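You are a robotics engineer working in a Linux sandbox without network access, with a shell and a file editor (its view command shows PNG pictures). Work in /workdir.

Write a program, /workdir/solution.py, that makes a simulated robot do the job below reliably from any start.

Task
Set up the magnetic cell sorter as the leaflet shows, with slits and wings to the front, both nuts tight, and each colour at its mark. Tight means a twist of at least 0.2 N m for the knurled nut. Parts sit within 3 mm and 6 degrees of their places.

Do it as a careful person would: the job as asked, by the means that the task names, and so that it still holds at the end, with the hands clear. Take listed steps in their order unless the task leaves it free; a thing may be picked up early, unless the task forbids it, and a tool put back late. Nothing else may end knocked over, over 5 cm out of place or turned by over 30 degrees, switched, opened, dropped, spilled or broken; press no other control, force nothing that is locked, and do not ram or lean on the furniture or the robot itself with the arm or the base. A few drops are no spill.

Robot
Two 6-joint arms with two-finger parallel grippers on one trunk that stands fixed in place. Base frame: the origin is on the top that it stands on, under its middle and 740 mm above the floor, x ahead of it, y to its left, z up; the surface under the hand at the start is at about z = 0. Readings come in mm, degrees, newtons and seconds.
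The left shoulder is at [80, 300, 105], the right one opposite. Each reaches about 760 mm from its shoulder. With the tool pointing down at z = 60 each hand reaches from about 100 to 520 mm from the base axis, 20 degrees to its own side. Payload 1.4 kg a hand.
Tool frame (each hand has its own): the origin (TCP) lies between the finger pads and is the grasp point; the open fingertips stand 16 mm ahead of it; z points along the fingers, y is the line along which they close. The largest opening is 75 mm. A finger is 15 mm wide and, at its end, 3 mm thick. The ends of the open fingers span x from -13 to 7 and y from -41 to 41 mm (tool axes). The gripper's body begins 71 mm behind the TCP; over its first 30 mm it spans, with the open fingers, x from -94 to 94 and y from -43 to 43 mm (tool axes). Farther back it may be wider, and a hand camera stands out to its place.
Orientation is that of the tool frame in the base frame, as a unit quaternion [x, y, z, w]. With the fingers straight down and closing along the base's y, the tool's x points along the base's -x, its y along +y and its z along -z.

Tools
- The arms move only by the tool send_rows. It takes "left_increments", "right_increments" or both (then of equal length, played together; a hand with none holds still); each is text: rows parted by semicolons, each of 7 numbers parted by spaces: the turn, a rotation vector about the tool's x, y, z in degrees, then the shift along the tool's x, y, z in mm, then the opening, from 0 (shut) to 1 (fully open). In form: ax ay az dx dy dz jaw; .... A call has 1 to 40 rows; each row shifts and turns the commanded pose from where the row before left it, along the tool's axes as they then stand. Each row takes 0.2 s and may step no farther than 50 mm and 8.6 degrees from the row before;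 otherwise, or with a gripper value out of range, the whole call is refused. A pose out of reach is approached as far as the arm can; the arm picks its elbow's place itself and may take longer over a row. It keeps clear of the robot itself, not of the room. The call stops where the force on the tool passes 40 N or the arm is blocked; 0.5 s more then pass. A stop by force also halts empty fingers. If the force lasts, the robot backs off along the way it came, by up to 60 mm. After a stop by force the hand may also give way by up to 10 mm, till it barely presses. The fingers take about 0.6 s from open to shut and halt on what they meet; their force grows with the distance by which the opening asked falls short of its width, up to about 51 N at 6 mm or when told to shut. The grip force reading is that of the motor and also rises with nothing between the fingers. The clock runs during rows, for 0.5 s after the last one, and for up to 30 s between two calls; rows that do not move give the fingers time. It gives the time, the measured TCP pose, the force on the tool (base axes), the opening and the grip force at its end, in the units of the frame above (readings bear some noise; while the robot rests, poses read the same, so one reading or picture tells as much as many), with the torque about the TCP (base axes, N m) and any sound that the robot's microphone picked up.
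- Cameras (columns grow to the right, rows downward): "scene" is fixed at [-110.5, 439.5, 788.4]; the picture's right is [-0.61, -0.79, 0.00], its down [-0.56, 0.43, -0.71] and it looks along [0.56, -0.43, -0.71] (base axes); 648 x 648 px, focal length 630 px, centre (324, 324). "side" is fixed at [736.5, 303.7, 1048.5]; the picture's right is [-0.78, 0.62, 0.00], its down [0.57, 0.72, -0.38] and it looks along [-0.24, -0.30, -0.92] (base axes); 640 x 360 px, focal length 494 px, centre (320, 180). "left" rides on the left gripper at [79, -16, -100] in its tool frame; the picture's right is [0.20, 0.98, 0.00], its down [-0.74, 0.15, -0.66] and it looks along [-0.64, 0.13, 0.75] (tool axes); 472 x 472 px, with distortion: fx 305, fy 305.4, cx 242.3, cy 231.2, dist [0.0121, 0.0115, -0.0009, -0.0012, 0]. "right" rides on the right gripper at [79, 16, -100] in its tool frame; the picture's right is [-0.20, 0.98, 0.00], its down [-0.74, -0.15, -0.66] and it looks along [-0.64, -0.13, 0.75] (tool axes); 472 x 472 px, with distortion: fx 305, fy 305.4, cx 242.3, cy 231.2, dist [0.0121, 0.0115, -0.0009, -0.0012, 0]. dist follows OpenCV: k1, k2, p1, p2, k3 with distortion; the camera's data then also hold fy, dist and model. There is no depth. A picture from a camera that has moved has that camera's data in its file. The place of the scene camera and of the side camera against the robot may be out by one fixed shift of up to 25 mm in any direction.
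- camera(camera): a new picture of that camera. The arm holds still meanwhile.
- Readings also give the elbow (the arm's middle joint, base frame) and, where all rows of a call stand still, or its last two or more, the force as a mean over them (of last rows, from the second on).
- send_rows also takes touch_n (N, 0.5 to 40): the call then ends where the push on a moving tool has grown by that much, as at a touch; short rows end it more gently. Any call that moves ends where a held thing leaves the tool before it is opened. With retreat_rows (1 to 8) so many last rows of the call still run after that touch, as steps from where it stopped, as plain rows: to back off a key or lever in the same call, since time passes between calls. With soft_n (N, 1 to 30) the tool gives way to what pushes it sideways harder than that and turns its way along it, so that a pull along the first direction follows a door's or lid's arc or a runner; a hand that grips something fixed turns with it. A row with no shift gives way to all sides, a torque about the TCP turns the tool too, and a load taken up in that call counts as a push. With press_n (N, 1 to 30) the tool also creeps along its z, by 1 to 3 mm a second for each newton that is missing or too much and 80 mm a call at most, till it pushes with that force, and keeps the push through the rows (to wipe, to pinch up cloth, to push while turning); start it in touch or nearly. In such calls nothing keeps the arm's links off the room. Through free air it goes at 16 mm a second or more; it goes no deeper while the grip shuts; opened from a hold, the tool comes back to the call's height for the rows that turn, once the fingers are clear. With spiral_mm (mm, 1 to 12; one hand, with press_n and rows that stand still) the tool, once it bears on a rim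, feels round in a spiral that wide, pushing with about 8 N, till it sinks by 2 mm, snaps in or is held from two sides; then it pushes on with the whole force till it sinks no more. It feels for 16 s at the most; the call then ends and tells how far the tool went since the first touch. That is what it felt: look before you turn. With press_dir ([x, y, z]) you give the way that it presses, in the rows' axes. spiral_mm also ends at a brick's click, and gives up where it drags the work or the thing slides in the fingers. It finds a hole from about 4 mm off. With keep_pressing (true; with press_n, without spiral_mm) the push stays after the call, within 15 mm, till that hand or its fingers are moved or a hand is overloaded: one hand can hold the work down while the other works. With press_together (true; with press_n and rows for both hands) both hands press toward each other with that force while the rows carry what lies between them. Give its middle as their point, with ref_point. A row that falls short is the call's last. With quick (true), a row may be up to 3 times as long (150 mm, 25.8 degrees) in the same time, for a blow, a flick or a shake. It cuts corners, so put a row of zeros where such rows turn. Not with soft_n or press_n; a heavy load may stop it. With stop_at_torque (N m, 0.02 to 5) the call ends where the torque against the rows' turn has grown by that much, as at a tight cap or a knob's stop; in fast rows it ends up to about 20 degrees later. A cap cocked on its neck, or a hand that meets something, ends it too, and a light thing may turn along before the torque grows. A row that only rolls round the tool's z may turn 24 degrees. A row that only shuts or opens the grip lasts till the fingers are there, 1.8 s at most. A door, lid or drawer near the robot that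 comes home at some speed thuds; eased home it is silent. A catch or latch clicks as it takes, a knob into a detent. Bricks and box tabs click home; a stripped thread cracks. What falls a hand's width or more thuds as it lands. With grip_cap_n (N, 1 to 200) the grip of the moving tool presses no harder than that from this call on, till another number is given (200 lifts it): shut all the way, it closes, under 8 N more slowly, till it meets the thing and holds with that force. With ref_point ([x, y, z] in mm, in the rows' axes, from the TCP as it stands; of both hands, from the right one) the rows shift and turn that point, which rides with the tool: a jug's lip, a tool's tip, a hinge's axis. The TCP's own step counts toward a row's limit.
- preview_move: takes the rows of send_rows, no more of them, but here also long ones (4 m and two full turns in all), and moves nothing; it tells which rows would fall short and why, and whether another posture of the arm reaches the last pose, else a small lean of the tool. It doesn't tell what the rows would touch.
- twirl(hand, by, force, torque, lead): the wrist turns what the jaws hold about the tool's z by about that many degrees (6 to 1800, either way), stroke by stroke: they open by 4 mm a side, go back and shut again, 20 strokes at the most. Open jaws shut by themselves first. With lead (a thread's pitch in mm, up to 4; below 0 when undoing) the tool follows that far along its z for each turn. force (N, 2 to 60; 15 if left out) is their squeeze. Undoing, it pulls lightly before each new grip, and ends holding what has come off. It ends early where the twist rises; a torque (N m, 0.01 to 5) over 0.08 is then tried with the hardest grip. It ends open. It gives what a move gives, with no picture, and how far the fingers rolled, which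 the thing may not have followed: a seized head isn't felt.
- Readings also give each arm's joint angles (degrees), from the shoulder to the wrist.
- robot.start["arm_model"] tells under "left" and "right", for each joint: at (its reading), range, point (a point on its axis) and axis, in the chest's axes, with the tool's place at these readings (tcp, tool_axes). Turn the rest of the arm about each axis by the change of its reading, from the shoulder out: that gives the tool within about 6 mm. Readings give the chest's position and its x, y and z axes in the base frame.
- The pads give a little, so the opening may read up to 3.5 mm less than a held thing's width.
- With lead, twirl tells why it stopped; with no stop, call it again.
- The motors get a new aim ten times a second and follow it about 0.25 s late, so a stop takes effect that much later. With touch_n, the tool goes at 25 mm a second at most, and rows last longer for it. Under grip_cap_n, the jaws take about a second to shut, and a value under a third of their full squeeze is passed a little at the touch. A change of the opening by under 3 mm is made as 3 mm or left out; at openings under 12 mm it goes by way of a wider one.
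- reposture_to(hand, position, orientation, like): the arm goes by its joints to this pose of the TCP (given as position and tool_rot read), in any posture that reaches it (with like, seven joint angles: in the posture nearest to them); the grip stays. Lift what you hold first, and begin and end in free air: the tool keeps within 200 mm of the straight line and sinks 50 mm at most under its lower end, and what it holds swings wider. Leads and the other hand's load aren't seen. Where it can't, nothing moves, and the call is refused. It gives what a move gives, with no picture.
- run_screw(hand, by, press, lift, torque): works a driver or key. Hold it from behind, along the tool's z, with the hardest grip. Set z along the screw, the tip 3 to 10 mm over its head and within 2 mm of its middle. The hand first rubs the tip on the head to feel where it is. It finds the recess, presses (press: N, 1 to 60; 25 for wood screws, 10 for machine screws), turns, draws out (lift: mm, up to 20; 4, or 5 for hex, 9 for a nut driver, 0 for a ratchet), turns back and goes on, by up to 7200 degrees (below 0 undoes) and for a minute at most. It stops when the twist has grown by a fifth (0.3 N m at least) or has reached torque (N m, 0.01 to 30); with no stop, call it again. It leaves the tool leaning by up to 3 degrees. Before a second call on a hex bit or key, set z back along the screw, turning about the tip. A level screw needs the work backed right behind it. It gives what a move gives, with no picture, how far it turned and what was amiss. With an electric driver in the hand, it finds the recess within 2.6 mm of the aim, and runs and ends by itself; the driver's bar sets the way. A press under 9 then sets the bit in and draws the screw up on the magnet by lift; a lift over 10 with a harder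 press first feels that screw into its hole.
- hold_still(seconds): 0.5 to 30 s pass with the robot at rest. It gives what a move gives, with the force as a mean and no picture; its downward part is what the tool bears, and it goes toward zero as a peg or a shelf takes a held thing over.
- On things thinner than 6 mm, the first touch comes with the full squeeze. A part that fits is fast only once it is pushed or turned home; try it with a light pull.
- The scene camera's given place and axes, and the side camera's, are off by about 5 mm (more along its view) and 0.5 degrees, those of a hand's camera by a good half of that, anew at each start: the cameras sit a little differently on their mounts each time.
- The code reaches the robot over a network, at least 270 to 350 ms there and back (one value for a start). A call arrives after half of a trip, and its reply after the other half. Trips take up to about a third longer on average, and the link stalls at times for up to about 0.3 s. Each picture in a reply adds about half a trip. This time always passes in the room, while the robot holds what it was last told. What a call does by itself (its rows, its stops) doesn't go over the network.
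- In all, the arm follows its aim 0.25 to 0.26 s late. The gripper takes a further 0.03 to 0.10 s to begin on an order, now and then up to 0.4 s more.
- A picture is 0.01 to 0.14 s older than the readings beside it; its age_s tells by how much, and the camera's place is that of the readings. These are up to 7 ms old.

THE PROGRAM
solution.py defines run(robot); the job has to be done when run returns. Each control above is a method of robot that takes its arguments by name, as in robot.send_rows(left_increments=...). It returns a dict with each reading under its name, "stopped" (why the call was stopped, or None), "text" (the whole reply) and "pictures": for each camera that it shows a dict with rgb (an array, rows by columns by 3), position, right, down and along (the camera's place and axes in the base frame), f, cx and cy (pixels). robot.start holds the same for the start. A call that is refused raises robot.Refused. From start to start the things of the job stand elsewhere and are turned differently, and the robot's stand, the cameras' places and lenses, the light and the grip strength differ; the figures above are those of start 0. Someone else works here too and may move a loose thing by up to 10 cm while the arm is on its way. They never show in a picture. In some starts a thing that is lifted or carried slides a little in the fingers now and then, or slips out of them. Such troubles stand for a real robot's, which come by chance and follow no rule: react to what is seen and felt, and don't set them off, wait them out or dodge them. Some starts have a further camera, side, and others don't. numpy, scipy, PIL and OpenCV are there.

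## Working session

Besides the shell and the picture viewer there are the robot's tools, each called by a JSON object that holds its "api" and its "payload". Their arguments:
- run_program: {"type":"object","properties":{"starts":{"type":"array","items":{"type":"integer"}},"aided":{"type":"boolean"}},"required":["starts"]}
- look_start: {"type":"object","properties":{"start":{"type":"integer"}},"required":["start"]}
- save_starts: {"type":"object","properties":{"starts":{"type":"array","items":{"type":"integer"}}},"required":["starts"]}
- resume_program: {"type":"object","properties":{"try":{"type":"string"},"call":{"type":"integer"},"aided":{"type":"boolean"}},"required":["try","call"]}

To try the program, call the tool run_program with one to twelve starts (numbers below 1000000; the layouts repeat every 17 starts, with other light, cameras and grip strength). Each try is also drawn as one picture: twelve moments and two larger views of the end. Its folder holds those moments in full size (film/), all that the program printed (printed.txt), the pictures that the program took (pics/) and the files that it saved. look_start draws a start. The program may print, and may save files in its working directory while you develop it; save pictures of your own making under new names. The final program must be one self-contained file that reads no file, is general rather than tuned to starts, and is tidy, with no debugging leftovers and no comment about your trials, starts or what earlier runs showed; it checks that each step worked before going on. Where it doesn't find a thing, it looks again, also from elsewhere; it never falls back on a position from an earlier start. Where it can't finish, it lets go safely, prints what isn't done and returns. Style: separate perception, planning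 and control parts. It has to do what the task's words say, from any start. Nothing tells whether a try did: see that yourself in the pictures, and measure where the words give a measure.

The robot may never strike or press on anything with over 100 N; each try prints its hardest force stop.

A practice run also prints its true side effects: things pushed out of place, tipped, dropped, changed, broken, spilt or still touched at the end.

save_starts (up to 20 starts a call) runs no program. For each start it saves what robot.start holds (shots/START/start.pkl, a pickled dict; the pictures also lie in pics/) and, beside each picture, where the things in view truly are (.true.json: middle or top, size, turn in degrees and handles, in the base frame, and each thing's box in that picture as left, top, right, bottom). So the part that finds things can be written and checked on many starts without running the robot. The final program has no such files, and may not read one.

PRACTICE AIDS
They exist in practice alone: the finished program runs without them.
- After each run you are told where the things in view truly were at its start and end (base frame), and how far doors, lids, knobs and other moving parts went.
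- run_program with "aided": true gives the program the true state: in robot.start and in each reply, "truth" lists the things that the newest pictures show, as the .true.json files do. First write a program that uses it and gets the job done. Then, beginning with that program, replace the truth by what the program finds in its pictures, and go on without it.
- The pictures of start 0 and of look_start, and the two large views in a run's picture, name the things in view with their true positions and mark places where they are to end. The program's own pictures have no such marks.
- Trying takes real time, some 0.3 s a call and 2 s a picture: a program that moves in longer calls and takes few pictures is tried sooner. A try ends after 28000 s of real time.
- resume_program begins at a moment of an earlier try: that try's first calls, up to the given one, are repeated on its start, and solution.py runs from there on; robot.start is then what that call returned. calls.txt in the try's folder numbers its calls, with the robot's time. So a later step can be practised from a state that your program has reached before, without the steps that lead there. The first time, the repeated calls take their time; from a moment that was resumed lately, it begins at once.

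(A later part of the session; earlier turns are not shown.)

```bash
cd /workdir && cat src/d_picture.py src/e_world.py
```

```text
# ---------------------------------------------------- perception: pictures

HUES = {"red": (-12, 10), "orange": (11, 31), "yellow": (33, 58), "brass": (33, 52),
        "green": (95, 165), "blue": (200, 238), "purple": (248, 290)}


class Picture:
    """An undistorted, white-balanced picture with the camera's stated pose."""

    GREY = 150.0

    def __init__(self, name, data):
        self.name = name
        self.f = np.array([data["f"], data.get("fy", data["f"])], float)
        self.c = np.array([data["cx"], data["cy"]], float) - 0.5
        axes = np.stack([data["right"], data["down"], data["along"]], 1)
        self.stated = pose(Rot.from_matrix(axes).as_matrix(), data["position"])
        rgb = np.asarray(data["rgb"], np.float32)
        self.size = np.array(rgb.shape[1::-1])
        if data.get("dist") is not None:
            K = np.array([[self.f[0], 0, self.c[0]], [0, self.f[1], self.c[1]], [0, 0, 1]])
            maps = cv2.initUndistortRectifyMap(K, np.asarray(data["dist"], float), None, K,
                                               rgb.shape[1::-1], cv2.CV_32FC1)
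            rgb = cv2.remap(rgb, *maps, cv2.INTER_CUBIC, borderMode=cv2.BORDER_REPLICATE)
        self.rgb = rgb
        self._hsv = self._slopes = None

    def project(self, X):
        """Pixels of points given in the camera's frame."""
        return self.c + self.f * X[..., :2] / np.maximum(X[..., 2:], 1e-3)

    def rays(self, uv):
        n = (np.asarray(uv, float) - self.c) / self.f
        return np.concatenate([n, np.ones_like(n[..., :1])], -1)

    def sees(self, X, border=5):
        uv = self.project(X)
        return (X[..., 2] > 20) & (uv >= border).all(-1) & (uv <= self.size - 1 - border).all(-1)

    def sample(self, uv, image=None):
        """Colours at an array (rows, columns, 2) of pixels."""
        uv = np.asarray(uv, np.float32)
        return cv2.remap(self.rgb if image is None else image, uv[..., 0], uv[..., 1], cv2.INTER_LINEAR,
                         borderMode=cv2.BORDER_REPLICATE)

    def table_colour(self, T):
        """The colour of the bare table top, or None where too little of it shows."""
        grid = np.mgrid[60:800:8, -280:260:8, 0:1].reshape(3, -1).T
        X = apply(inv(T), grid)
        X = X[self.sees(X)]
        if len(X) < 60:
            return None
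        rgb = self.sample(self.project(X)[None])[0]
        top = rgb.max(1)
        rgb = rgb[(top > 75) & (top < 240) & (rgb.min(1) > 0.62 * top)]
        return np.median(rgb, 0) if len(rgb) > 40 else None

    def balance(self, grey):
        self.rgb = (self.rgb * (self.GREY / grey)).astype(np.float32)
        self._hsv = self._slopes = None

    def mask(self, colour, least=0.3):
        if self._hsv is None:
            self._hsv = cv2.cvtColor(cv2.GaussianBlur(np.maximum(self.rgb, 0), (0, 0), 0.6), cv2.COLOR_RGB2HSV)
        hue, sat, val = np.moveaxis(self._hsv, -1, 0)
        lo, hi = HUES[colour]
        return ((hue - lo) % 360 < hi - lo) & (sat > least) & (sat * val > 16)

    def blobs(self, colour, least=0.3, area=6):
        """Pixel lists of the connected patches of a colour."""
        n, labels, stats, _ = cv2.connectedComponentsWithStats(self.mask(colour, least).astype(np.uint8))
        found = []
        for k in np.flatnonzero(stats[1:, 4] >= area) + 1:
            x, y, w, h = stats[k, :4]
            found.append(np.argwhere(labels[y:y + h, x:x + w] == k)[:, ::-1] + (x, y))
        return found

    def normals(self, X, along, out):
        """Pixels and outward picture normals of outline points given in the camera's frame."""
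        uv = self.project(X)
        t = self.project(X + 0.5 * along) - uv
        t /= np.linalg.norm(t, axis=1, keepdims=True) + 1e-9
        n = np.stack([t[:, 1], -t[:, 0]], 1)
        return uv, n * np.where(((self.project(X + 0.5 * out) - uv) * n).sum(1) < 0, -1, 1)[:, None]

    def agreement(self, uv, n, tone, shifts):
        """How well the expected colour steps show at the outline points, for each shift of them all."""
        if self._slopes is None:
            smooth = cv2.GaussianBlur(self.rgb, (0, 0), 1.0)
            self._slopes = [cv2.Sobel(smooth, -1, dx, 1 - dx, scale=-0.25) for dx in (1, 0)]
        at = uv[:, None] + shifts[None]
        drop = sum(self.sample(at, self._slopes[k]) * n[:, k, None, None] for k in (0, 1))
        strength = np.where(tone.any(1)[:, None], (drop * tone[:, None]).sum(-1), np.abs(drop.mean(-1)))
        return strength / (np.abs(strength) + 14.0)

    def edges(self, uv, n, tone, reach):
        """Offset along each normal of the best matching edge, a weight from 0 to 1, and which side is lighter."""
        s = np.arange(-reach - 2, reach + 2.01, 0.5)
        line = uv[:, None] + s[None, :, None] * n[:, None]
        t = np.stack([-n[:, 1], n[:, 0]], 1)[:, None]
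        rgb = sum(self.sample(line + k * t) for k in (-1.0, 0.0, 1.0)) / 3
        drop = sum(w * (rgb[:, 4 - k:len(s) - 4 - k] - rgb[:, 4 + k:len(s) - 4 + k])
                   for k, w in ((1, 0.35), (2, 0.45), (3, 0.2)))
        strength = np.where(tone.any(1)[:, None], (drop * tone[:, None]).sum(-1), np.abs(drop).mean(-1))
        s, inner = s[4:-4], strength[:, 1:-1]
        peak = (inner >= strength[:, :-2]) & (inner > strength[:, 2:]) & (inner > 0)
        score = np.where(peak, np.sqrt(np.abs(inner)) * np.exp(-0.5 * (s[1:-1] / (0.8 * reach)) ** 2), 0)
        k, i = score.argmax(1) + 1, np.arange(len(uv))
        a, b, c = strength[i, k - 1], strength[i, k], strength[i, k + 1]
        offset = s[k] + 0.25 * np.clip((a - c) / np.minimum(a - 2 * b + c, -1e-6), -1, 1)
        weight = np.where(score.max(1) > 0, np.clip((b - 3.0) / 9.0, 0, 1), 0)
        return offset, weight, np.tanh(drop[i, k].mean(-1) / 30.0)


# ----------------------------------------------- perception: the world model

SEATED = (0.4, 0.4, 0.3, 0.3, 0.3, 0.5)


def resting(shift, turn):
    """The doubt about a thing that lies flat on the table."""
    return (shift, shift, 0.02, 0.01, 0.01, turn)


def in_hand(swivel):
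    """The doubt about a thing between the fingers, along the tool's axes."""
    return np.array([0.9, 0.3, 0.9, 0.4, swivel, 0.4])


def levelled(T, z=0.0):
    return flat_pose(*T[:2, 3], yaw_of(T), z)


class Belief:
    """A joint Gaussian over small corrections to everything that is estimated."""

    SIZE = 260

    def __init__(self):
        self.P = np.zeros((self.SIZE, self.SIZE))
        self.owners, self.used = [], 0

    def add(self, owner, size):
        block = slice(self.used, self.used + size)
        self.owners.append((owner, block))
        self.used += size
        return block

    def zeros(self):
        return np.zeros((6, self.SIZE))

    def reset(self, block, sigma):
        self.P[block] = self.P[:, block] = 0
        self.widen(block, sigma)

    def widen(self, block, sigma):
        sigma = np.asarray(sigma, float)
        self.P[block, block] += np.diag(sigma ** 2) if sigma.ndim == 1 else sigma

    def replace(self, block, J):
        """The block's error becomes J times the present errors."""
        self.P[block] = J @ self.P
        self.P[:, block] = self.P @ J.T

    def update(self, measure, H, g):
        """Take in the likelihood exp(g'y - y'Hy/2), where measure() gives y and its Jacobian."""
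        done = np.zeros(self.SIZE)
        for _ in range(4):
            y, J = measure()
            PJ = self.P @ J.T
            K = PJ @ np.linalg.inv(np.eye(len(H)) + H @ J @ PJ)
            step = K @ (g - H @ (y - J @ done)) - done
            for owner, block in self.owners:
                owner.correct(step[block])
            done += step
            if np.abs(step).max() < 0.3:
                break
        self.P -= K @ H @ PJ.T
        self.P = (self.P + self.P.T) / 2


class FixedCamera:
    SIGMA = (14, 14, 14, 0.6, 0.6, 0.6)

    def __init__(self, belief, stated):
        self.belief, self.T, self.block = belief, stated, belief.add(self, 6)
        self.forget()

    def forget(self):
        self.belief.reset(self.block, self.SIGMA)

    def correct(self, step):
        self.T = self.T @ twist(step)

    def camera(self):
        J = self.belief.zeros()
        J[:, self.block] = adjoint(self.T)
        return self.T, J


class ArmModel:
    """Where an arm truly is: its readings plus the errors of its foot, its joints and its camera mount.

    Each joint has five error terms: offset, gain, give under weight, play, and a part that fades with posture.
    """

    MIDDLE = np.array([20.0, 20.0, 85.0, 60.0, 90.0, 0.0])
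    USUAL = np.array([[0, 0.3, -1.0, 0.7, -0.2, 0], [0, 0.27, -0.12, 0, -0.1, 0], [0, 0.05, 0.27, 0.38, 0.6, 0],
                      [-0.11, -0.05, -0.02, -0.02, -0.04, -0.03], [0, 0, 0, 0, 0, 0]], float)
    SPREAD = np.array([[0.6, 0.8, 1.2, 1.8, 1.3, 2.4], [0.1, 0.3, 0.3, 0.4, 0.3, 0.1], [0, 0.1, 0.15, 0.3, 0.4, 0.2],
                       [0.04, 0.03, 0.02, 0.03, 0.04, 0.04], [0.04, 0.04, 0.05, 0.07, 0.07, 0.07]], float)
    USUAL_FOOT, FOOT = (3.0, 0.0, -2.0, 0.0, -1.0, 0.0), (7, 3, 2.5, 0.25, 0.35, 0.3)
    MOUNT = (1.5, 1.5, 3.6, 0.25, 0.2, 0.2)
    PLAY = 0.13

    def __init__(self, belief, hand, reading, camera):
        self.belief, self.hand, self.kin = belief, hand, Kinematics(hand)
        root = pose(p=self.kin.root)
        self.foot, self.terms = root @ twist(self.USUAL_FOOT) @ inv(root), self.USUAL.copy()
        self.stated_mount = inv(reading) @ camera
        self.mount = self.stated_mount
        self.q, self.side = self.kin.inverse(reading)[0], np.zeros(6)
        self.width, self.load, self.mishaps = 75.0, 0.0, np.zeros((0, 4, 4))
        self.block = belief.add(self, 42)
        self.fading = slice(self.block.stop - 6, self.block.stop)
        self.forget()

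    def forget(self):
        self.belief.reset(self.block, np.concatenate([self.FOOT, self.MOUNT, self.SPREAD.ravel()]))

    def correct(self, step):
        root = pose(p=self.kin.root)
        self.foot = self.foot @ root @ twist(step[:6]) @ inv(root)
        self.mount = self.mount @ twist(step[6:12])
        self.terms += step[12:].reshape(5, 6)

    def side_after(self, path):
        """On which side of its play each joint stands after going through these joint angles."""
        side, q = self.side, self.q
        for to in path:
            side, q = np.clip(side + (to - q) / self.PLAY, -1, 1), to
        return side

    def moved(self, q, side):
        keep = np.exp(-np.linalg.norm(q - self.q) / 25.0)
        self.terms[4] *= keep
        self.belief.P[self.fading] *= keep
        self.belief.P[:, self.fading] *= keep
        self.belief.widen(self.fading, self.SPREAD[4] * np.sqrt(1 - keep ** 2))
        self.q, self.side = q, side

    def doubt(self):
        """Allow that the model is farther off than it was thought to be, most of all in this posture."""
        self.belief.widen(slice(self.block.start + 12, self.block.stop), 0.25 * self.SPREAD.ravel())
        self.belief.widen(self.fading, np.full(6, 0.3))

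    def factors(self, q, side):
        return np.array([np.ones(6), (q - self.MIDDLE) / 57.3, self.kin.gravity(q, self.load), side, np.ones(6)])

    def error(self, q, side):
        return (self.terms * self.factors(q, side)).sum(0)

    def true_joints(self):
        return self.q + self.error(self.q, self.side)

    def reading_for(self, q):
        """What the joints read when they truly stand at q."""
        return q - self.error(q - self.terms[0], self.side)

    def pose(self):
        return self.foot @ self.kin.forward(self.true_joints())

    def shyness(self, tools):
        """A cost for poses of the tool that are like those at which something has gone wrong."""
        apart = (tools[..., None, :3, :] - self.mishaps[:, :3]) / (0.4, 0.4, 0.4, 30.0)
        return 6.0 * np.exp(-np.square(apart).sum((-1, -2))).sum(-1)

    def root(self):
        """Where the arm's upright axis stands on the table."""
        return planar(apply(self.foot, self.kin.root))

    def frame(self):
        """The tool's true pose, and how it moves (in the base frame) with each error."""
        factors = self.factors(self.q, self.side)
        at, along, T = self.kin.axes(self.q + (self.terms * factors).sum(0))
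        screws = adjoint(self.foot) @ np.vstack([np.radians(np.cross(at, along)).T, along.T])
        J = self.belief.zeros()
        J[:, self.block] = np.hstack([adjoint(self.foot @ pose(p=self.kin.root)), np.zeros((6, 6))]
                                     + [screws * f for f in factors])
        return self.foot @ T, J

    def camera(self):
        T, J = self.frame()
        J[:, self.block.start + 6:self.block.start + 12] = adjoint(T @ self.mount)
        return T @ self.mount, J


class Thing:
    """A rigid thing whose pose is given in the frame of its parent: the table (None), a thing or an arm."""

    def __init__(self, belief, kind, shape, colour=None):
        self.belief, self.kind, self.shape, self.colour = belief, kind, shape, colour
        self.name = f"{colour} {kind}" if kind in ("tube", "strainer") else kind
        self.parent = self.local = self.origin = None
        self.seated, self.misses = False, 0
        self.block = belief.add(self, 6)

    @property
    def known(self):
        return self.local is not None

    @property
    def small(self):
        return self.kind in ("tube", "strainer", "nut", "column")

    @property
    def held(self):
        return isinstance(self.parent, ArmModel) or (self.parent is not None and self.parent.held)

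    def lineage(self):
        """The things that it rests on, from the table up, and itself."""
        return (self.parent.lineage() if isinstance(self.parent, Thing) else []) + [self]

    def middle(self):
        return apply(self.pose(), self.shape.ball()[0])

    def correct(self, step):
        if self.known and step.any():
            self.local = self.local @ twist(step)

    def pose(self):
        return self.local if self.parent is None else self.parent.pose() @ self.local

    def frame(self):
        T, J = (np.eye(4), self.belief.zeros()) if self.parent is None else self.parent.frame()
        T = T @ self.local
        J[:, self.block] = adjoint(T)
        return T, J

    def put(self, parent, local, sigma):
        """Start afresh from a pose; sigma is given along the parent's axes."""
        self.parent, self.local = parent, np.array(local, float)
        self.belief.reset(self.block, np.zeros(6))
        self.loosen(sigma)

    def loosen(self, sigma):
        turn = adjoint(pose(self.local[:3, :3].T))
        self.belief.widen(self.block, turn @ np.diag(np.square(sigma, dtype=float)) @ turn.T)

    def hand_to(self, parent):
        """Keep the pose, but from now on move with another parent."""
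        T, J = self.frame()
        P, JP = (np.eye(4), self.belief.zeros()) if parent is None else parent.frame()
        self.belief.replace(self.block, adjoint(inv(T)) @ (J - JP))
        self.parent, self.local = parent, inv(P) @ T


def relative(frame, of):
< truncated lines 361-379 >
...       doubt = self.search()
            for reach in [r for r in (9.0, 6.0, 4.0) if r < 3.5 * doubt] + [3.0, 2.0, 2.0]:
                if reach > 2.0 and not self.choose_points():
                    break
                self.refine(reach)

    def choose_points(self):
        points = self.shape.outline(inv(self.A)[:3, 3])
        self.points = points[self.shown(self.A, points[:, :3])]
        self.share = len(self.points) / max(len(points), 1)
        if len(self.points) < 8:
            self.quality = self.count = 0.0
            return False
        self.linearise()
        return True

    def linearise(self):
        R, P = self.A[:3, :3], self.points
        X = apply(self.A, P[:, :3])
        self.uv, self.n = self.picture.normals(X, P[:, 3:6] @ R.T, P[:, 6:9] @ R.T)
        self.J = self.slopes(X, P[:, :3], self.n)
        self.weight = P[:, 12] * np.clip(Shape.STEP * self.picture.f[0] / X[:, 2] / 3.0, 0.3, 1.3)

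    def slopes(self, X, P, n):
        """Pixels moved along n for each small motion of the shape."""
        nf = n * self.picture.f
        g = np.column_stack([nf / X[:, 2:], -(nf * X[:, :2]).sum(1) / X[:, 2] ** 2]) @ self.A[:3, :3]
        return np.hstack([g, np.radians(np.cross(P, g))])

    def doubt(self, S):
        return float(np.sqrt(np.percentile(((self.J @ S) * self.J).sum(1), 85)))

    def search(self):
        """Slide the outline over the picture to where it agrees best; gives the doubt that is left, in pixels."""
        middle = np.tile(self.points[:, :3].mean(0), (2, 1))
        J = self.slopes(apply(self.A, middle), middle, np.eye(2))
        spread = J @ self.S @ J.T + 0.5 * np.eye(2)
        radius = min(3.2 * np.sqrt(np.linalg.eigvalsh(spread)[1]), 40.0)
        steps = np.arange(-16, 17) * max(1.0, radius / 16)
        shifts = np.stack(np.meshgrid(steps, steps), -1).reshape(-1, 2)
        far = ((shifts @ np.linalg.inv(spread)) * shifts).sum(1)
        shifts, far = shifts[far < 11], far[far < 11]
        some = slice(None, None, len(self.uv) // 110 + 1)
        score = self.weight[some] @ self.picture.agreement(self.uv[some], self.n[some], self.points[some, 9:12], shifts)
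        gain = self.S @ J.T @ np.linalg.inv(spread)
        self.A = self.A @ twist(gain @ shifts[(score / self.weight[some].sum() - 0.004 * far).argmax()])
        return self.doubt(self.S - gain @ J @ self.S)

    def refine(self, reach):
        self.linearise()
        offset, clear, lighter = self.picture.edges(self.uv, self.n, self.points[:, 9:12], reach)
        J = np.column_stack([self.J, self.n, np.ones(len(offset)), lighter])
        prior = np.zeros((10, 10))
        prior[:6, :6], prior[6:, 6:] = np.linalg.inv(self.S), np.diag(self.NUISANCE ** -2)
        away = np.concatenate([untwist(inv(self.start) @ self.A), np.zeros(4)])
        x = np.zeros(10)
        for scale in (0.6, 0.35, 0.25):
            w = self.weight * clear / (1 + ((offset - J @ x) / (scale * reach)) ** 2) ** 1.5 / self.NOISE ** 2
            H, g = J.T @ (J * w[:, None]), J.T @ (w * offset)
            x = np.linalg.solve(H + prior, g - prior @ away)
        self.A = self.A @ twist(x[:6])
        self.residual, self.used = offset - J @ x, w
        self.count = self.weight @ (clear * (np.abs(self.residual) < 1.0))
        self.quality = self.count / self.weight.sum()
        self.surprise = float((away + x)[:6] @ prior[:6, :6] @ (away + x)[:6])
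        spare = H[:6, 6:] @ np.linalg.inv((H + prior)[6:, 6:])
        self.H = H[:6, :6] - spare @ H[6:, :6]
        self.g = g[:6] - spare @ g[6:] - self.H @ x[:6]

    def verdict(self, small):
        """True where the shape is there, False where it should show but does not, else None."""
        if self.quality > 0.55 and self.count > (7 if small else 25) and self.surprise < 22:
            return True
        if self.share > 0.5 and self.weight.sum() > (9 if small else 40) and (self.quality < 0.4 or self.surprise >= 22):
            return False
        return None

    def ends_elsewhere(self, colour):
        """Whether a beam's colour stops short of an end or goes on past it; its holes also match one hole along."""
        (x, y, z), eye = self.shape.corners.max(0), inv(self.A)[:3, 3]
        for end, past in product((-1, 1), (False, True)):
            P = np.array([(end * (x + along), side * (y - 6.0), z) for along in ((11, 16, 21) if past else (-6, -11, -16)) for side in (-1, 1)])
            P = P[self.shown(self.A, P) & ~(past & self.shape.hides(eye, 2 * P - eye, 4.0))]
            if len(P) > 2:
                column, row = self.picture.project(apply(self.A, P)).round().astype(int).T
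                if (self.picture.mask(colour, 0.25 if past else 0.12)[row, column] == past).all():
                    return True
        return False

    def score(self):
        """Matched outline less unmatched outline."""
        return self.count * (2 - 1 / self.quality) if self.quality else -np.inf

    def likelihood(self):
        """Information and gradient about the fitted pose, allowing for flaws in the shape."""
        middle, radius = self.shape.ball()
        flaws = np.diag(np.square([0.12] * 3 + [min(0.4, 12.0 / radius)] * 3))
        depth = (middle - inv(self.A)[:3, 3]) * min(0.02, 0.5 / radius)
        flaws[:3, :3] += np.outer(depth, depth)
        soften = np.linalg.inv(np.eye(6) + self.H @ flaws)
        H = soften @ self.H
        return (H + H.T) / 2, soften @ self.g


class View:
    """A picture, and how the arms stood when it was taken."""

    def __init__(self, picture, stance):
        self.picture, self.name, self.stance, self.T = picture, picture.name, stance, picture.stated
        self.verdict, self.screens = {}, []


class World:
    """The estimate of the arms, the cameras and the things on the table."""

    NUDGE, SWAY = resting(3.0, 2.0), (5.0, 5.0, 5.0, 0.8, 0.8, 2.0)

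    def __init__(self, start):
        self.belief = belief = Belief()
        pictures = {name: Picture(name, data) for name, data in start["pictures"].items()}
        self.arms = {hand: ArmModel(belief, hand, read_pose(start, hand), pictures[hand].stated) for hand in HANDS}
        self.cameras = {name: self.arms.get(name) or FixedCamera(belief, p.stated) for name, p in pictures.items()}
        self.greys = {}
        self.stand, self.rack = Thing(belief, "stand", stand_shape()), Thing(belief, "rack", rack_shape())
        self.bar = Thing(belief, "bar", bar_shape())
        self.nuts = [Thing(belief, "nut", nut_shape()) for _ in range(2)]
        self.tubes = [Thing(belief, "tube", tube_shape(c), c) for c in COLOURS]
        self.columns = [Thing(belief, "column", column_shape()) for _ in range(4)]
        self.strainers = [Thing(belief, "strainer", strainer_shape(c), c) for c in COLOURS]
        self.tube_holder = Thing(belief, "tube holder", holder_shape(-18.7, 18.7, 29.1))
        self.column_holder = Thing(belief, "column holder", holder_shape(-14.6, 21.3, 49.2))
        self.spare_holder = Thing(belief, "spare holder", holder_shape(-19.0, 19.0, 16.0, True))
        self.leaflet = Thing(belief, "leaflet", leaflet_shape())
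        self.things = [self.stand, self.bar, self.rack, self.column_holder, self.tube_holder, self.spare_holder,
                       *self.tubes, *self.strainers, *self.nuts, *self.columns, self.leaflet]
        self.ground = np.zeros((0, 3))
        self.table = np.array([(x, y, 0.0) for x in (40, 80) for y in (-280, 280)])
        for arm in self.arms.values():
            self.claim(arm.kin.spheres(arm.q)[0], 58.0)
            self.claim([arm.kin.root], 115.0)

    def claim(self, points, margin):
        """Count the room round these points as part of the work place."""
        ring = margin * axis_rot(2, np.arange(0, 360, 30))[:, :, 0]
        ground = np.vstack([self.ground, (np.asarray(points)[:, None] + ring).reshape(-1, 3)])
        self.ground = ground[ConvexHull(ground[:, :2]).vertices]

    def inland(self, points):
        """How far points lie inside what is known to be table."""
        edge = ConvexHull(self.table[:, :2]).equations
        return -(points[..., :2] @ edge[:, :2].T + edge[:, 2]).max(-1)

    def known(self):
        return [t for t in self.things if t.known]

    def held_by(self, hand):
        return next((t for t in self.things if t.parent is self.arms[hand]), None)

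    def view(self, name, data):
        picture = Picture(name, data)
        if name in self.arms:
            arm = self.arms[name]
            arm.moved(arm.kin.inverse(picture.stated @ inv(arm.stated_mount))[0], arm.side)
        view = View(picture, self.stance())
        view.T = self.cameras[name].camera()[0]
        grey = picture.table_colour(view.T)
        if grey is not None:
            self.greys[name] = grey
        picture.balance(self.greys.get(name, np.full(3, Picture.GREY)))
        return view

    def stance(self):
        return {hand: (arm.q, arm.side, arm.width, arm.load) for hand, arm in self.arms.items()}

    def assume(self, stance):
        for hand, (q, side, width, load) in stance.items():
            arm = self.arms[hand]
            arm.moved(q, side)
            arm.width, arm.load = width, load

    @contextmanager
    def meanwhile(self):
        """For work on earlier views; afterwards the arms' models stand as the arms do."""
        stance = self.stance()
        yield
        self.assume(stance)

    def recall(self, view):
        """Put the arms' models back to how they stood for a view."""
        self.assume(view.stance)
        view.T = self.cameras[view.name].camera()[0]

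    def screens(self, view):
        """Everything that can hide something in a view: (thing, shape, pose in the camera's frame)."""
        back = inv(view.T)
        found = [(t, t.shape, back @ t.pose()) for t in self.known()]
        for hand, arm in self.arms.items():
            found.append((arm, gripper_shape(round(arm.width)), back @ arm.pose()))
            if hand != view.name:
                found.append((arm, limb_shape(arm.kin, arm.true_joints()), back @ arm.foot))
        return [(owner, shape, inv(A), apply(A, shape.ball()[0]), shape.ball()[1]) for owner, shape, A in found]

    @staticmethod
    def clear(picture, screens, X, but=None):
        """Which points (camera frame) lie in the picture with nothing in front of them."""
        ok = picture.sees(X)
        rays, depth = unit(X), np.linalg.norm(X, axis=1)
        for owner, shape, back, middle, radius in screens:
            along = rays @ middle
            near = ok & (middle @ middle - along ** 2 < (radius + 3) ** 2) & (along - radius < depth)
            if owner is not but and near.any():
                ok[near] = ~shape.hides(back[:3, 3], apply(back, X[near]), 1.0)
        return ok

    def shown(self, view, thing, screens):
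        return lambda A, P: (self.clear(view.picture, screens, apply(A, P), thing)
                             & ~thing.shape.hides(inv(A)[:3, 3], P, -0.4))

    def fit(self, view, thing, screens, guess=None, sigma=np.zeros(6)):
        """Match a thing where it is believed to be, or else at a guessed pose in the base frame; sigma adds to the doubt."""
        camera = self.cameras[view.name].camera
        A, J = relative(camera, thing.frame if guess is None else lambda: (guess, self.belief.zeros()))
        S = 2.0 * J @ self.belief.P @ J.T
        if guess is not None:
            S[:2] = S[:, :2] = 0
        turn = adjoint(pose((view.T @ A)[:3, :3].T))
        return Fit(view.picture, thing.shape, A, S + turn @ np.diag(np.square(sigma, dtype=float)) @ turn.T,
                   self.shown(view, thing, screens))

    def verdict(self, view, thing, fit):
        """As the fit's own verdict, but a match with a like thing that is known to be there does not count."""
        middle = apply(view.T @ fit.A, thing.shape.ball()[0])
        if any(t is not thing and t.name == thing.name and np.linalg.norm(t.middle() - middle) < 12.0 for t in self.known()):
            return False
        verdict = fit.verdict(thing.small)
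        if verdict is False and thing.kind == "tube" and abs(unit(inv(fit.start)[:3, 3] - thing.shape.ball()[0])[2]) > 0.97:
            return None     # seen end on, it shows too little
        return verdict and not (thing.kind in BEAMS and thing.parent is None and fit.ends_elsewhere(BEAMS[thing.kind]))

    def follow(self, view, thing, screens):
        """Match a thing where it is believed to be, or a little off that where it shows clearly that it or the hand is."""
        fit = self.fit(view, thing, screens)
        if view.name in HANDS and thing.parent is None and fit.share > 0.3 and (fit.quality < 0.7 or fit.surprise > 14.0):
            for sigma in (self.NUDGE,) if thing.small else (self.NUDGE, self.SWAY):
                wide = self.fit(view, thing, screens, sigma=sigma)
                if self.verdict(view, thing, wide) and wide.quality > max(0.7, fit.quality + (0.15 if fit.surprise < 14.0 else -0.05)):
                    thing.loosen(self.NUDGE)
                    if sigma is self.SWAY:
                        self.arms[view.name].doubt()
                    return wide
        return fit

    def plausible(self, view, thing, fit):
        """Whether a match that was found without the belief's help agrees with it."""
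        A, J = relative(self.cameras[view.name].camera, thing.frame)
        H, y = fit.likelihood()[0], untwist(inv(fit.A) @ A)
        return y @ np.linalg.solve(np.eye(6) + 2.0 * H @ J @ self.belief.P @ J.T, H @ y) < 25

    def accept(self, view, thing, fit):
        camera = self.cameras[view.name].camera

        def measure():
            A, J = relative(camera, thing.frame)
            return untwist(inv(fit.A) @ A), J

        self.belief.update(measure, *fit.likelihood())
        view.T = camera()[0]

    def sight_fingers(self, view):
        """The open fingers tell how the hand's camera sits on its mount."""
        arm = self.arms.get(view.name)
        if arm is not None and arm.width > 74:
            A, J = relative(arm.camera, arm.frame)
            fit = Fit(view.picture, gripper_shape(75), A, 2.0 * J @ self.belief.P @ J.T,
                      lambda A, P: view.picture.sees(apply(A, P)))
            if fit.quality > 0.6:
                self.accept(view, arm, fit)

    def observe(self, view, things):
        """Take in what a view shows of these things; gives for each True (seen), False (not there) or None."""
        self.recall(view)
        verdict, screens = {}, None
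        for thing in things:
            if thing.known:
                screens = screens or self.screens(view)
                fit = self.follow(view, thing, screens)
                verdict[thing] = self.verdict(view, thing, fit)
                if verdict[thing]:
                    before = view.T
                    self.accept(view, thing, fit)
                    screens = screens if np.abs(untwist(inv(before) @ view.T)).max() < 0.3 else None
        return verdict
```

```bash
cd /workdir && cat src/f_find.py src/k_vantage.py
```

```text
# ------------------------------------------------ perception: finding things

class Finder:
    """Finds things anywhere on the table, from views whose cameras are roughly known."""

    REGION = np.array([[-120.0, -760.0], [1000.0, 560.0]])
    MIDDLE = {"tube": 55.5, "strainer": 18.0, "nut": 10.0}
    TUMBLED = {"tube": (), "strainer": (63.0, 180.0), "nut": (50.0, 180.0)}     # tilts at which they rest, other than lying flat
    PRINTS = {"red": ((135, 209), (0, 116), (-134, 27), (1, 218), (-133, 118), (134, 115), (0, 34)),
              "purple": ((135, 48), (-133, 151), (1, 61))}

    def __init__(self, world):
        self.world = world

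    @staticmethod
    def on_level(view, uv, z):
        """Where the rays of pixels meet a level plane; far away for those that do not."""
        d = view.picture.rays(uv) @ view.T[:3, :3].T
        return view.T[:3, 3] + d * (z - view.T[2, 3]) / np.minimum(d[..., 2:], -1e-3)

    def patches(self, view, colour, z, least, most):
        """Middles of the patches of a colour that would measure least to most mm across at a height."""
        found = []
        for blob in view.picture.blobs(colour, 0.25, 5):
            uv = (blob.min(0) + blob.max(0)) / 2
            p = self.on_level(view, uv, z)
            size = np.ptp(blob, axis=0).max() * apply(inv(view.T), p)[2] / view.picture.f[0]
            if least < size < most and self.inside(p):
                found.append(p)
        return found

    def inside(self, p):
        return bool((p[:2] > self.REGION[0]).all() and (p[:2] < self.REGION[1]).all())

    # -- large things, each from one view

    def beam_guesses(self, view, thing):
        colour, (length, _, top) = BEAMS[thing.kind], np.ptp(thing.shape.corners, axis=0) + (2, 0, 0)
        for blob in view.picture.blobs(colour, 0.25, 80):
            points = self.on_level(view, blob[::len(blob) // 1500 + 1], 0.7 * top)[:, :2]
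            (x, y), (a, b), yaw = cv2.minAreaRect(points.astype(np.float32))
            a, b, yaw = (a, b, yaw) if a > b else (b, a, yaw + 90)
            if 0.5 * length < a < 1.2 * length + 50 and 22 < b < 110 and self.inside(np.array([x, y])):
                for along in (0,) if a > length - 8 else (-(length - a) / 2, (length - a) / 2):
                    for turn in (0, 180) if thing.kind == "bar" else (0,):
                        yield flat_pose(x, y, yaw) @ flat_pose(along, 0, turn), thing.shape

    def stand_guesses(self, view):
        """The four marks lie in a row; they also tell the order of the colours."""
        marks = [(c, p) for c in COLOURS for p in self.patches(view, c, BASE_TOP, 9, 36)]
        for first, a in marks:
            for last, b in marks:
                if first != last and abs(np.linalg.norm(b - a) - 3 * PITCH) < 18:
                    between = [[c for c, p in marks if np.linalg.norm(p - a - (b - a) * k / 3) < 8] for k in (1, 2)]
                    if all(between) and len({first, last, between[0][0], between[1][0]}) == 4:
                        row = flat_pose(*(a + b)[:2] / 2, np.degrees(np.arctan2(*(b - a)[1::-1])))
                        yield row @ pose(p=(0, 40.8, 0)), stand_shape((first, between[0][0], between[1][0], last))

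    def large(self, view, thing, screens):
        """The best match for the stand, the rack or the bar anywhere in a view, or None."""
        best, own = None, thing.shape
        for guess, thing.shape in list(self.stand_guesses(view) if thing.kind == "stand" else self.beam_guesses(view, thing)):
            fit = self.world.fit(view, thing, screens, guess, resting(5, 3))
            if fit.quality > 0.62 and fit.count > 30 and (best is None or fit.score() > best.score()):
                best = best if thing.kind in BEAMS and fit.ends_elsewhere(BEAMS[thing.kind]) else fit
        thing.shape = own
        return best

    # -- other things, from several views

    def judge(self, thing, guess, sigma, views, most=6):
        """Refine a guessed pose over the nearest views; gives the mean quality, the pose and the fits."""
        turn = adjoint(pose(guess[:3, :3].T))
        S, fits = turn @ np.diag(np.square(sigma, dtype=float)) @ turn.T, []
        middle = apply(guess, thing.shape.ball()[0])
        for view in sorted(views, key=lambda v: np.linalg.norm(v.T[:3, 3] - middle) / v.picture.f[0]):
            A = inv(view.T) @ guess
            if len(fits) < most and view.picture.sees(apply(A, thing.shape.ball()[0]), -40):
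                fit = Fit(view.picture, thing.shape, A, S + np.diag([0.5] * 3 + [0] * 3),
                          self.world.shown(view, thing, view.screens))
                if fit.share > 0.45:
                    fits.append(fit)
                    if fit.quality > 0.5:
                        guess = view.T @ fit.A
                        S = S @ np.linalg.inv(np.eye(6) + 0.3 * fit.likelihood()[0] @ S)
        return (sum(f.quality for f in fits) / (len(fits) + 0.3)), guess, fits

    def spots(self, views, colour, z, size):
        """Places at a height where the views agree on a small patch of a colour, best first."""
        seen = [[p for p in self.patches(v, colour, z, 0.35 * size, 1.7 * size)
                 if self.world.clear(v.picture, v.screens, apply(inv(v.T), p[None]))[0]] for v in views]
        ranked = []
        for p in [p for some in seen for p in some]:
            near = [min(some, key=lambda s: np.linalg.norm(s - p)) if some else None for some in seen]
            agree = [q is not None and np.linalg.norm(q - p) < 9 for q in near]
            against = sum(self.world.clear(v.picture, v.screens, apply(inv(v.T), p[None]))[0]
                          for v, yes in zip(views, agree) if not yes)
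            ranked.append((sum(agree) - 0.5 * against, np.mean([q for q, yes in zip(near, agree) if yes], 0)))
        best = []
        for score, p in sorted(ranked, key=lambda r: -r[0]):
            if score > 0 and all(np.linalg.norm(p - q) > 14 for q in best):
                best.append(p)
        return best

    def postures(self, thing, views, tumbled):
        """(quality, pose) for the places where a small coloured thing may stand or lie, best first."""
        colour, middle, foot = thing.colour or "brass", self.MIDDLE[thing.kind], HOLDER_FLOOR.get(thing.kind, 0.0)
        found = []
        for p in self.spots(views, colour, foot + middle, 27)[:5]:
            quality, T, _ = self.judge(thing, pose(p=(p[0], p[1], foot)), resting(3, 0.1), views)
            found.append((quality, levelled(T, foot)))
        for tilt in (90.0, *(self.TUMBLED[thing.kind] if tumbled else ())):
            rest = thing.shape.tipped(tilt)
            x, _, z = apply(rest, (0, 0, middle))
            for p in self.spots(views, colour, z, 27)[:5]:
                tries = [flat_pose(p[0], p[1], yaw) @ shifted(rest, (-x, 0, 0)) for yaw in range(0, 360 if tilt < 180 else 1, 30)]
                T = max((self.judge(thing, T, (3, 3, 0.2, 0.3, 0.3, 12), views, 2)[:2] for T in tries), key=lambda r: r[0])[1]
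                quality, T, _ = self.judge(thing, T, (2, 2, 0.3, 1, 1, 6), views)
                found.append((quality - (0.03 if tilt == 90 and thing.kind != "nut" else 0.08 if tumbled else 0.15), T))
        return sorted(found, key=lambda r: -r[0])

    def slab_guesses(self, thing, views, count=4):
        """Poses where the views, laid onto the height of a holder's top, show a light oblong of its size."""
        cell, (lo, hi) = 4.0, (thing.shape.corners.min(0), thing.shape.corners.max(0))
        grid = np.stack(np.meshgrid(*[np.arange(a, b, cell) for a, b in self.REGION.T], [hi[2]], indexing="ij"), -1)[:, :, 0]
        total, shown = np.zeros((2,) + grid.shape[:2], np.float32), np.full(grid.shape[:2], 1.0, np.float32)
        for view in views:
            X = apply(inv(view.T), grid)
            ok = self.world.clear(view.picture, view.screens, X[::3, ::3].reshape(-1, 3)).reshape(X[::3, ::3].shape[:2])
            ok = cv2.erode(np.kron(ok, np.ones((3, 3), np.uint8))[:len(X), :X.shape[1]], np.ones((5, 5)))
            light = cv2.GaussianBlur(view.picture.sample(view.picture.project(X).clip(-9, 9999)).min(-1), (0, 0), 0.7)
            slope = np.array(np.gradient(light))
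            total += ok * slope / (np.hypot(*slope) + 8.0)
            shown += ok
        slope, rim = total / shown, thing.shape.points[thing.shape.points[:, 11] > 0]
        found, half = [], int(hi[0] / cell) + 4
        for yaw in range(0, 180, 3):
            R = axis_rot(2, yaw)
            at = ((rim[:, :3] - (lo + hi) / 2) @ R.T / cell).round().astype(int) + half
            kernels = np.zeros((2, 2 * half + 1, 2 * half + 1), np.float32)
            for k in (0, 1):
                np.add.at(kernels[k], (at[:, 0], at[:, 1]), -(rim[:, 6:9] @ R.T)[:, k])
            score = sum(cv2.filter2D(slope[k], -1, kernels[k]) for k in (0, 1))
            for _ in range(3):
                i, j = np.unravel_index(score.argmax(), score.shape)
                found.append((score[i, j], flat_pose(*grid[i, j, :2], yaw)))
                score[max(i - 8, 0):i + 9, max(j - 8, 0):j + 9] = 0
        best = []
        for _, T in sorted(found, key=lambda r: -r[0]):
            if len(best) < count and all(np.linalg.norm(T[:3, 3] - B[:3, 3]) > 25 for B in best):
                best.append(T)
        return [T @ pose(p=-(lo + hi) / 2 * (1, 1, 0)) for T in best]

    def leaflet_guesses(self, views, count=4):
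        """Poses that lay the leaflet's red and purple drawings onto patches of these colours."""
        marks = {colour: np.array([on_leaflet(*at) for at in places]) for colour, places in self.PRINTS.items()}
        turns, guesses = axis_rot(2, np.arange(0, 360, 6)), []
        for colour, points in marks.items():
            for point in points[:3]:
                for p in self.spots(views, colour, point[2], 40)[:4]:
                    guesses.append(pose(turns, (p - turns @ point) * (1, 1, 0)))
        if not guesses:
            return []
        guesses, score = np.concatenate(guesses), 0
        for view in views:
            A = inv(view.T) @ guesses
            facing = inv(A)[:, 1, 3] < 0.58 * inv(A)[:, 2, 3] - 50
            for colour, points in marks.items():
                apart = cv2.distanceTransform((~view.picture.mask(colour, 0.2)).astype(np.uint8), cv2.DIST_L2, 3)
                X = carry(A, points)
                miss = view.picture.sample(view.picture.project(X).clip(-9, 9999), apart) * X[..., 2] / view.picture.f[0]
                score = score + (view.picture.sees(X) * facing[:, None] * (np.exp(-(miss / 12) ** 2) - 0.3)).sum(1)
        return guesses[np.argsort(-score)[:count]]

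    # -- the whole table

    def settle(self, views):
        for view in views:
            self.world.recall(view)
            view.screens = self.world.screens(view)

    def track_large(self, view):
        """Find or follow the stand, the bar and the rack, and with them correct the view's camera."""
        world, seen = self.world, False
        for thing in (world.stand, world.bar, world.rack):
            if world.observe(view, [thing]).get(thing):
                seen = True
                continue
            fit = self.large(view, thing, world.screens(view))
            if fit is None:
                continue
            if not thing.known:
                T = view.T @ fit.A
                thing.shape = fit.shape
                thing.put(None, levelled(T), resting(60, 20))
            if world.plausible(view, thing, fit):
                world.accept(view, thing, fit)
                seen = True
        return seen

    def find_small(self, things, views, tumbled=False):
        """Give each of these tubes, strainers and nuts the best place that nothing else has taken, by choice near its last one."""
        offers, last = [], [thing.middle() for thing in things if thing.known]
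        for thing in things:
            thing.local = None
        self.settle(views)
        for key in {(t.kind, t.colour) for t in things}:
            alike = [t for t in things if (t.kind, t.colour) == key]
            offers += [(quality + 0.15 * any(np.linalg.norm(T[:3, 3] - p) < 70.0 for p in last), T, alike)
                       for quality, T in self.postures(alike[0], views, tumbled) if quality > 0.5]
        for _, T, alike in sorted(offers, key=lambda offer: -offer[0]):
            thing = next((t for t in alike if not t.known), None)
            if thing is not None:
                middle = apply(T, (0, 0, self.MIDDLE[thing.kind]))
                points = np.array([middle, (*middle[:2], 5.0)])
                if all(t.shape.distance(apply(inv(t.pose()), points)).min() > 3 for t in self.world.known()
                       if t.small or thing.kind != "tube" or T[2, 2] < ERECT):
                    thing.put(None, T, resting(2, 0.1) if abs(T[2, 2]) > ERECT else (2, 2, 0.5, 2, 2, 5))

    def vacant(self, thing, T):
        """Whether a pose keeps a thing off the holders that are known."""
        holders = [t for t in self.world.known() if t.kind.endswith("holder") and t is not thing]
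        return all(t.shape.distance(apply(inv(t.pose()) @ T, thing.shape.ball()[0] * (1, 1, 0))) > 8.0 for t in holders)

    def find_fixture(self, thing, guesses, views, sigma, least=0.6):
        rough = [self.judge(thing, T, sigma, views, 3)[:2] for T in guesses if self.vacant(thing, T)]
        fine = [self.judge(thing, T, resting(2, 1), views, 8) for _, T in sorted(rough, key=lambda r: -r[0])[:4]]
        quality, T, _ = max(fine, key=lambda r: r[0], default=(0, None, None))
        if quality > least:
            thing.put(None, levelled(T), resting(2, 1))
            self.settle(views)

    def find_columns(self, views):
        """The columns stand off the middle of their holder, which tells its front."""
        world, holder, columns = self.world, self.world.column_holder, self.world.columns
        self.find_fixture(holder, self.slab_guesses(holder, views), views, resting(3, 2))
        if holder.known:
            ways, merit = (np.eye(4), flat_pose(0, 2 * holder.shape.ball()[0][1], 180)), np.zeros(2)
            for view in views:
                world.recall(view)
                block = world.fit(view, holder, view.screens, sigma=resting(2, 1))
                for k, i in product((0, 1), range(4 if block.verdict(False) else 0)):
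                    fit = Fit(view.picture, columns[i].shape, block.A @ ways[k] @ holder_slot("column", i),
                              0.12 * np.eye(6), world.shown(view, columns[i], view.screens))
                    merit[k] += fit.quality * (fit.share > 0.25)
            holder.put(None, holder.local @ ways[merit.argmax()], resting(2, 1))
            for i, column in enumerate(columns):
                column.put(holder, holder_slot("column", i), (0.3, 0.3, 0.1, 0.4, 0.4, 0.3))

    def find_tubes(self, views):
        """Find the holder, by its tubes if they show well, and tell which colour stands in which hole."""
        holder, tubes = self.world.tube_holder, self.world.tubes
        at = np.array([p[:2] for t in tubes for p in self.spots(views, t.colour, HOLDER_FLOOR["tube"] + self.MIDDLE["tube"], 27)[:1]])
        guesses = self.slab_guesses(holder, views)
        if len(at) == 4:
            along = np.linalg.svd(at - at.mean(0))[2][0]
            guesses.append(flat_pose(*at.mean(0), np.degrees(np.arctan2(along[1], along[0]))))
        best = (2.0, None, None)
        for guess in guesses:
            quality, T, _ = self.judge(holder, guess, resting(3, 2), views, 8)
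            if quality > 0.3:
                merit = np.array([[self.colour_share(t, T @ holder_slot("tube", i), views) for i in range(4)] for t in tubes])
                rows, holes = linear_sum_assignment(-merit)
                best = max(best, (quality + merit[rows, holes].sum(), T, holes), key=lambda r: r[0])
        if best[1] is not None:
            holder.put(None, levelled(best[1]), resting(2, 1))
            for tube, hole in zip(tubes, best[2]):
                tube.put(holder, holder_slot("tube", hole), (0.3, 0.3, 0.1, 0.7, 0.7, 0.1))

    def colour_share(self, thing, T, views):
        """In what share of the views that show it the middle of a thing has its colour."""
        hits = []
        for view in views:
            X = apply(inv(view.T) @ T, [(0, 0, self.MIDDLE[thing.kind])])
            if self.world.clear(view.picture, view.screens, X, thing)[0]:
                x, y = view.picture.project(X)[0].round().astype(int)
                hits.append(view.picture.mask(thing.colour, 0.2)[y - 2:y + 3, x - 2:x + 3].any())
        return sum(hits) / (len(hits) + 0.3)

    def find_rest(self, views):
        world = self.world
        self.settle(views)
        if not world.leaflet.known:
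            self.find_fixture(world.leaflet, self.leaflet_guesses(views), views, resting(7, 4), 0.45)
        if not world.tube_holder.known:     # the holders look alike, but this one is told by its tubes' colours
            self.find_tubes(views)
            self.settle(views)
        if not world.column_holder.known:
            self.find_columns(views)
        if not world.spare_holder.known:
            self.settle(views)
            self.find_fixture(world.spare_holder, self.slab_guesses(world.spare_holder, views), views, resting(3, 2))
        self.find_small([t for t in world.tubes + world.strainers + world.nuts if not t.known], views)

    def build(self, views):
        """Work out the cameras' errors and the places of all things from the views of a survey."""
        world = self.world
        for view in views:
            world.recall(view)
            world.sight_fingers(view)
        waiting = sorted(views, key=lambda v: v.name in HANDS)
        for _ in range(2):
            waiting = [view for view in waiting if not self.track_large(view)]
        self.find_rest(views)
        for camera in world.cameras.values():
            camera.forget()
        for thing in world.known():
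            if thing.parent is None and thing.local[2, 2] > ERECT:
                thing.put(None, thing.local, resting(8, 3))
        for view in views:
            world.recall(view)
            world.sight_fingers(view)
        for things in ([world.stand, world.bar, world.rack, world.column_holder, world.tube_holder, world.spare_holder],
                       world.tubes + world.strainers + world.nuts):
            for view in views:
                world.observe(view, things)
        self.chart(views)

    def chart(self, views):
        """The table reaches at least round the things, and between their extremes as far as it looks bare."""
        world = self.world
        self.settle(views)
        for thing in world.known():
            corners = apply(thing.pose(), thing.shape.corners)
            world.claim(corners, 5.0 if thing is world.leaflet else 90.0)
            world.table = np.vstack([world.table, corners])
        lo, hi = world.table.min(0), world.table.max(0)
        grid = np.stack(np.meshgrid(np.arange(lo[0], hi[0], 20.0), np.arange(lo[1], hi[1], 20.0), [0.0]), -1).reshape(-1, 3)
        points, votes = grid[:, None] + 25.0 * axis_rot(2, [0, 90, 180, 270])[:, :, 0], 0
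        for view in views:
            X = apply(inv(view.T), points)
            rgb = view.picture.sample(view.picture.project(X).clip(-9, 9999)) / Picture.GREY
            bare = (np.abs(rgb.mean(-1) - 1.0) < 0.3) & (np.ptp(rgb, axis=-1) < 0.1)
            votes = votes + world.clear(view.picture, view.screens, X.reshape(-1, 3)).reshape(bare.shape) * np.where(bare, 1, -1)
        world.table = np.vstack([world.table, grid[(votes > 0).all(1)]])
        world.table = world.table[ConvexHull(world.table[:, :2]).vertices]
        world.claim(world.table, 5.0)

    # -- things that have moved

    def votes(self, thing, views):
        """In how many more of the views a thing shows at its believed place than is missed there."""
        verdicts = []
        for view in views:
            self.world.recall(view)
            verdicts.append(self.world.verdict(view, thing, self.world.fit(view, thing, self.world.screens(view))))
        return verdicts.count(True) - verdicts.count(False)

    def recognise(self, thing, views, guesses):
        """Whether a thing shows where it is believed to be or, if it is lost, at one of these (support, pose) pairs."""
        if thing.known:
            return self.votes(thing, views) > 0
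        for support, local in guesses:
            thing.put(support, local, SEATED if support else resting(2.0, 2.0))
            if self.votes(thing, views) > 0:
                return True
        thing.parent = thing.local = None
        return False

    def find_large(self, thing, views):
        found = []
        for view in views:
            self.world.recall(view)
            fit = self.large(view, thing, view.screens)
            found += [(fit.score(), view.T @ fit.A, fit.shape)] if fit else []
        if found:
            _, T, thing.shape = max(found, key=lambda r: r[0])
            thing.put(None, levelled(T), resting(4, 2))

    def find_holder(self, holder, views):
        """Find a holder that has been pushed; it is taken to have turned by less than a right angle."""
        before, middle = holder.local, holder.shape.ball()[0]
        guesses = [T for T in self.slab_guesses(holder, views, 8) if np.linalg.norm(T[:3, 3] - before[:3, 3]) < 130.0]
        guesses = [T if T[:3, 0] @ before[:3, 0] > 0 else T @ flat_pose(0, 2 * middle[1], 180) for T in guesses]
        self.find_fixture(holder, guesses, views, resting(3, 2))

    def seek(self, thing, views):
        """Search the views for a thing; gives whether it was found. If not, the belief stays as it was."""
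        world, parent, local = self.world, thing.parent, thing.local
        before = thing.pose() if thing.known else None
        self.settle(views)
        if thing.kind in ("stand", "rack", "bar"):
            self.find_large(thing, views)
        elif before is None and thing.kind not in ("strainer", "nut"):
            self.find_rest(views)
        elif thing.kind in self.MIDDLE:
            self.find_small([thing], views, tumbled=True)
        elif thing.kind.endswith("holder"):
            self.find_holder(thing, views)
        if thing.known and thing.local is not local:
            for view in views:
                world.observe(view, [thing])
            if self.votes(thing, views) > 0:
                if parent is not None and np.abs(thing.pose()[:3, 2:] - before[:3, 2:]).max() < 3.0:
                    thing.put(parent, local, SEATED)
                thing.seated, thing.misses = thing.seated and thing.parent is not None, 0
                return True
        if local is None:
            thing.local = None
        else:
            thing.put(parent, local, SEATED if parent else resting(1.0, 0.5))
        return False


# ------------------------------------------- planning: where to look and to wait

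RESTS = np.array([(swing, *bend, 90.0, 0.0) for swing in range(-90, 46, 15)
                  for bend in ((-15, 80, 85), (-8, 42, 85), (-20, 60, 85))])
SWEEP = np.array([(-70, -5, 77, 83, 51, 87), (-40, -5, 77, 83, 51, 87), (0, -20, 90, 85, 55, 87), (20, 20, 50, 85, 51, 87),
                  (45, -5, 77, 83, 51, 87), (30, -15, 80, 85, 90, 0), (45, -5, 77, 83, 129, -87),
                  (80, -15, 90, 85, 129, -87)], float)
OUTLOOKS = np.array(list(product(range(-75, 76, 15), range(-30, 61, 10), range(-90, 91, 30))), float)


def apart(world, hand, postures, others):
    """For each posture of the other arm, its least distance from this arm in any of some postures."""
    arm, other = world.arms[hand], world.arms[other_than(hand)]
    mine = apply(arm.foot, arm.kin.spheres(postures)[0])
    theirs = apply(other.foot, other.kin.spheres(others)[0])[..., 4:, :]
    return Room.between(theirs, other.kin.RADII[4:], mine.reshape(-1, 3), np.tile(arm.kin.RADII, len(mine)))


def waiting_postures(world, room, hand, theirs, cargo=None):
    """Where an arm can wait while the other one takes some postures, best first."""
    arm = world.arms[hand]
    gap, distance = room.clearance(hand, RESTS, arm.width, cargo, alone=True), apart(world, other_than(hand), theirs, RESTS)
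    cost = (np.abs(RESTS[:, 0] + 15.0) / 60.0 + np.abs(RESTS - arm.q).max(1) / 150.0 + np.abs(RESTS[:, 1] + 15.0) / 30.0
            + 0.3 * (Room.FAR - gap) + 0.05 * np.maximum(140.0 - distance, 0.0))
    return RESTS[np.argsort(cost)[:4]]


def vantage(world, room, hand, point, distance, used=(), beside=15.0):
    """(cost, posture, direction) from which a hand's camera sees a point, unlike the directions used; or None.

    What stands within `beside` of the point is taken to be the thing that is looked at.
    """
    arm = world.arms[hand]
    swerve, tilt, roll = OUTLOOKS.T
    R = np.tile(tool_rot(np.angle(planar(point) - arm.root(), deg=True) + swerve, tilt) @ axis_rot(2, roll), (3, 1, 1))
    far = distance * np.repeat([1.0, 1.3, 1.7], len(tilt))
    ray = R @ unit((-0.3, 0.0, 0.95))
    q, slack = arm.kin.inverse(inv(arm.foot) @ pose(R, point - far[:, None] * ray - R @ arm.mount[:3, 3]))
    sight = point - np.linspace(beside, distance, 40)[:, None] * ray[:, None]
    hidden = (room.height[room.cell(sight)] > sight[..., 2]).any(1)
    alike = np.max([ray @ direction for direction in used] or [np.zeros(len(ray))], 0)
    cost = (2.0 * far / distance + Router.length(arm.q, q) / 700.0 + 5.0 * hidden + 12.0 * np.maximum(alike - 0.75, 0.0)
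            + 3.0 * np.maximum(ray[:, 2] + 0.6, 0.0) + np.where(slack > 5.0, 0.0, np.inf))
    order = np.argsort(cost)[:min(np.isfinite(cost).sum(), 150)]
    if len(order):
        free = order[room.clearance(hand, q[order], 75.0, alone=world.held_by(other_than(hand)) is None) > 19.0]
        if len(free):
            return cost[free[0]], q[free[0]], ray[free[0]]
    return None


def best_stroke(world, nut):
    """(hand, grip, first heading, last heading) of the longest stroke on a nut that sits on its post."""
    room, place = Room(world, [world.bar, nut]), apply(world.stand.pose(), (*nut.local[:2, 3], NUT_START))
    grips, found = grips_for(nut, np.eye(4)), []
    for hand, arm in world.arms.items():
        for grip, cost in zip(*grips):
            first, last = longest_stroke(arm, place, grip, room)
            found.append((min(first - last, 140.0) - 20.0 * cost, (hand, grip, first, last)))
    return max(found, key=lambda option: option[0])[1]
```

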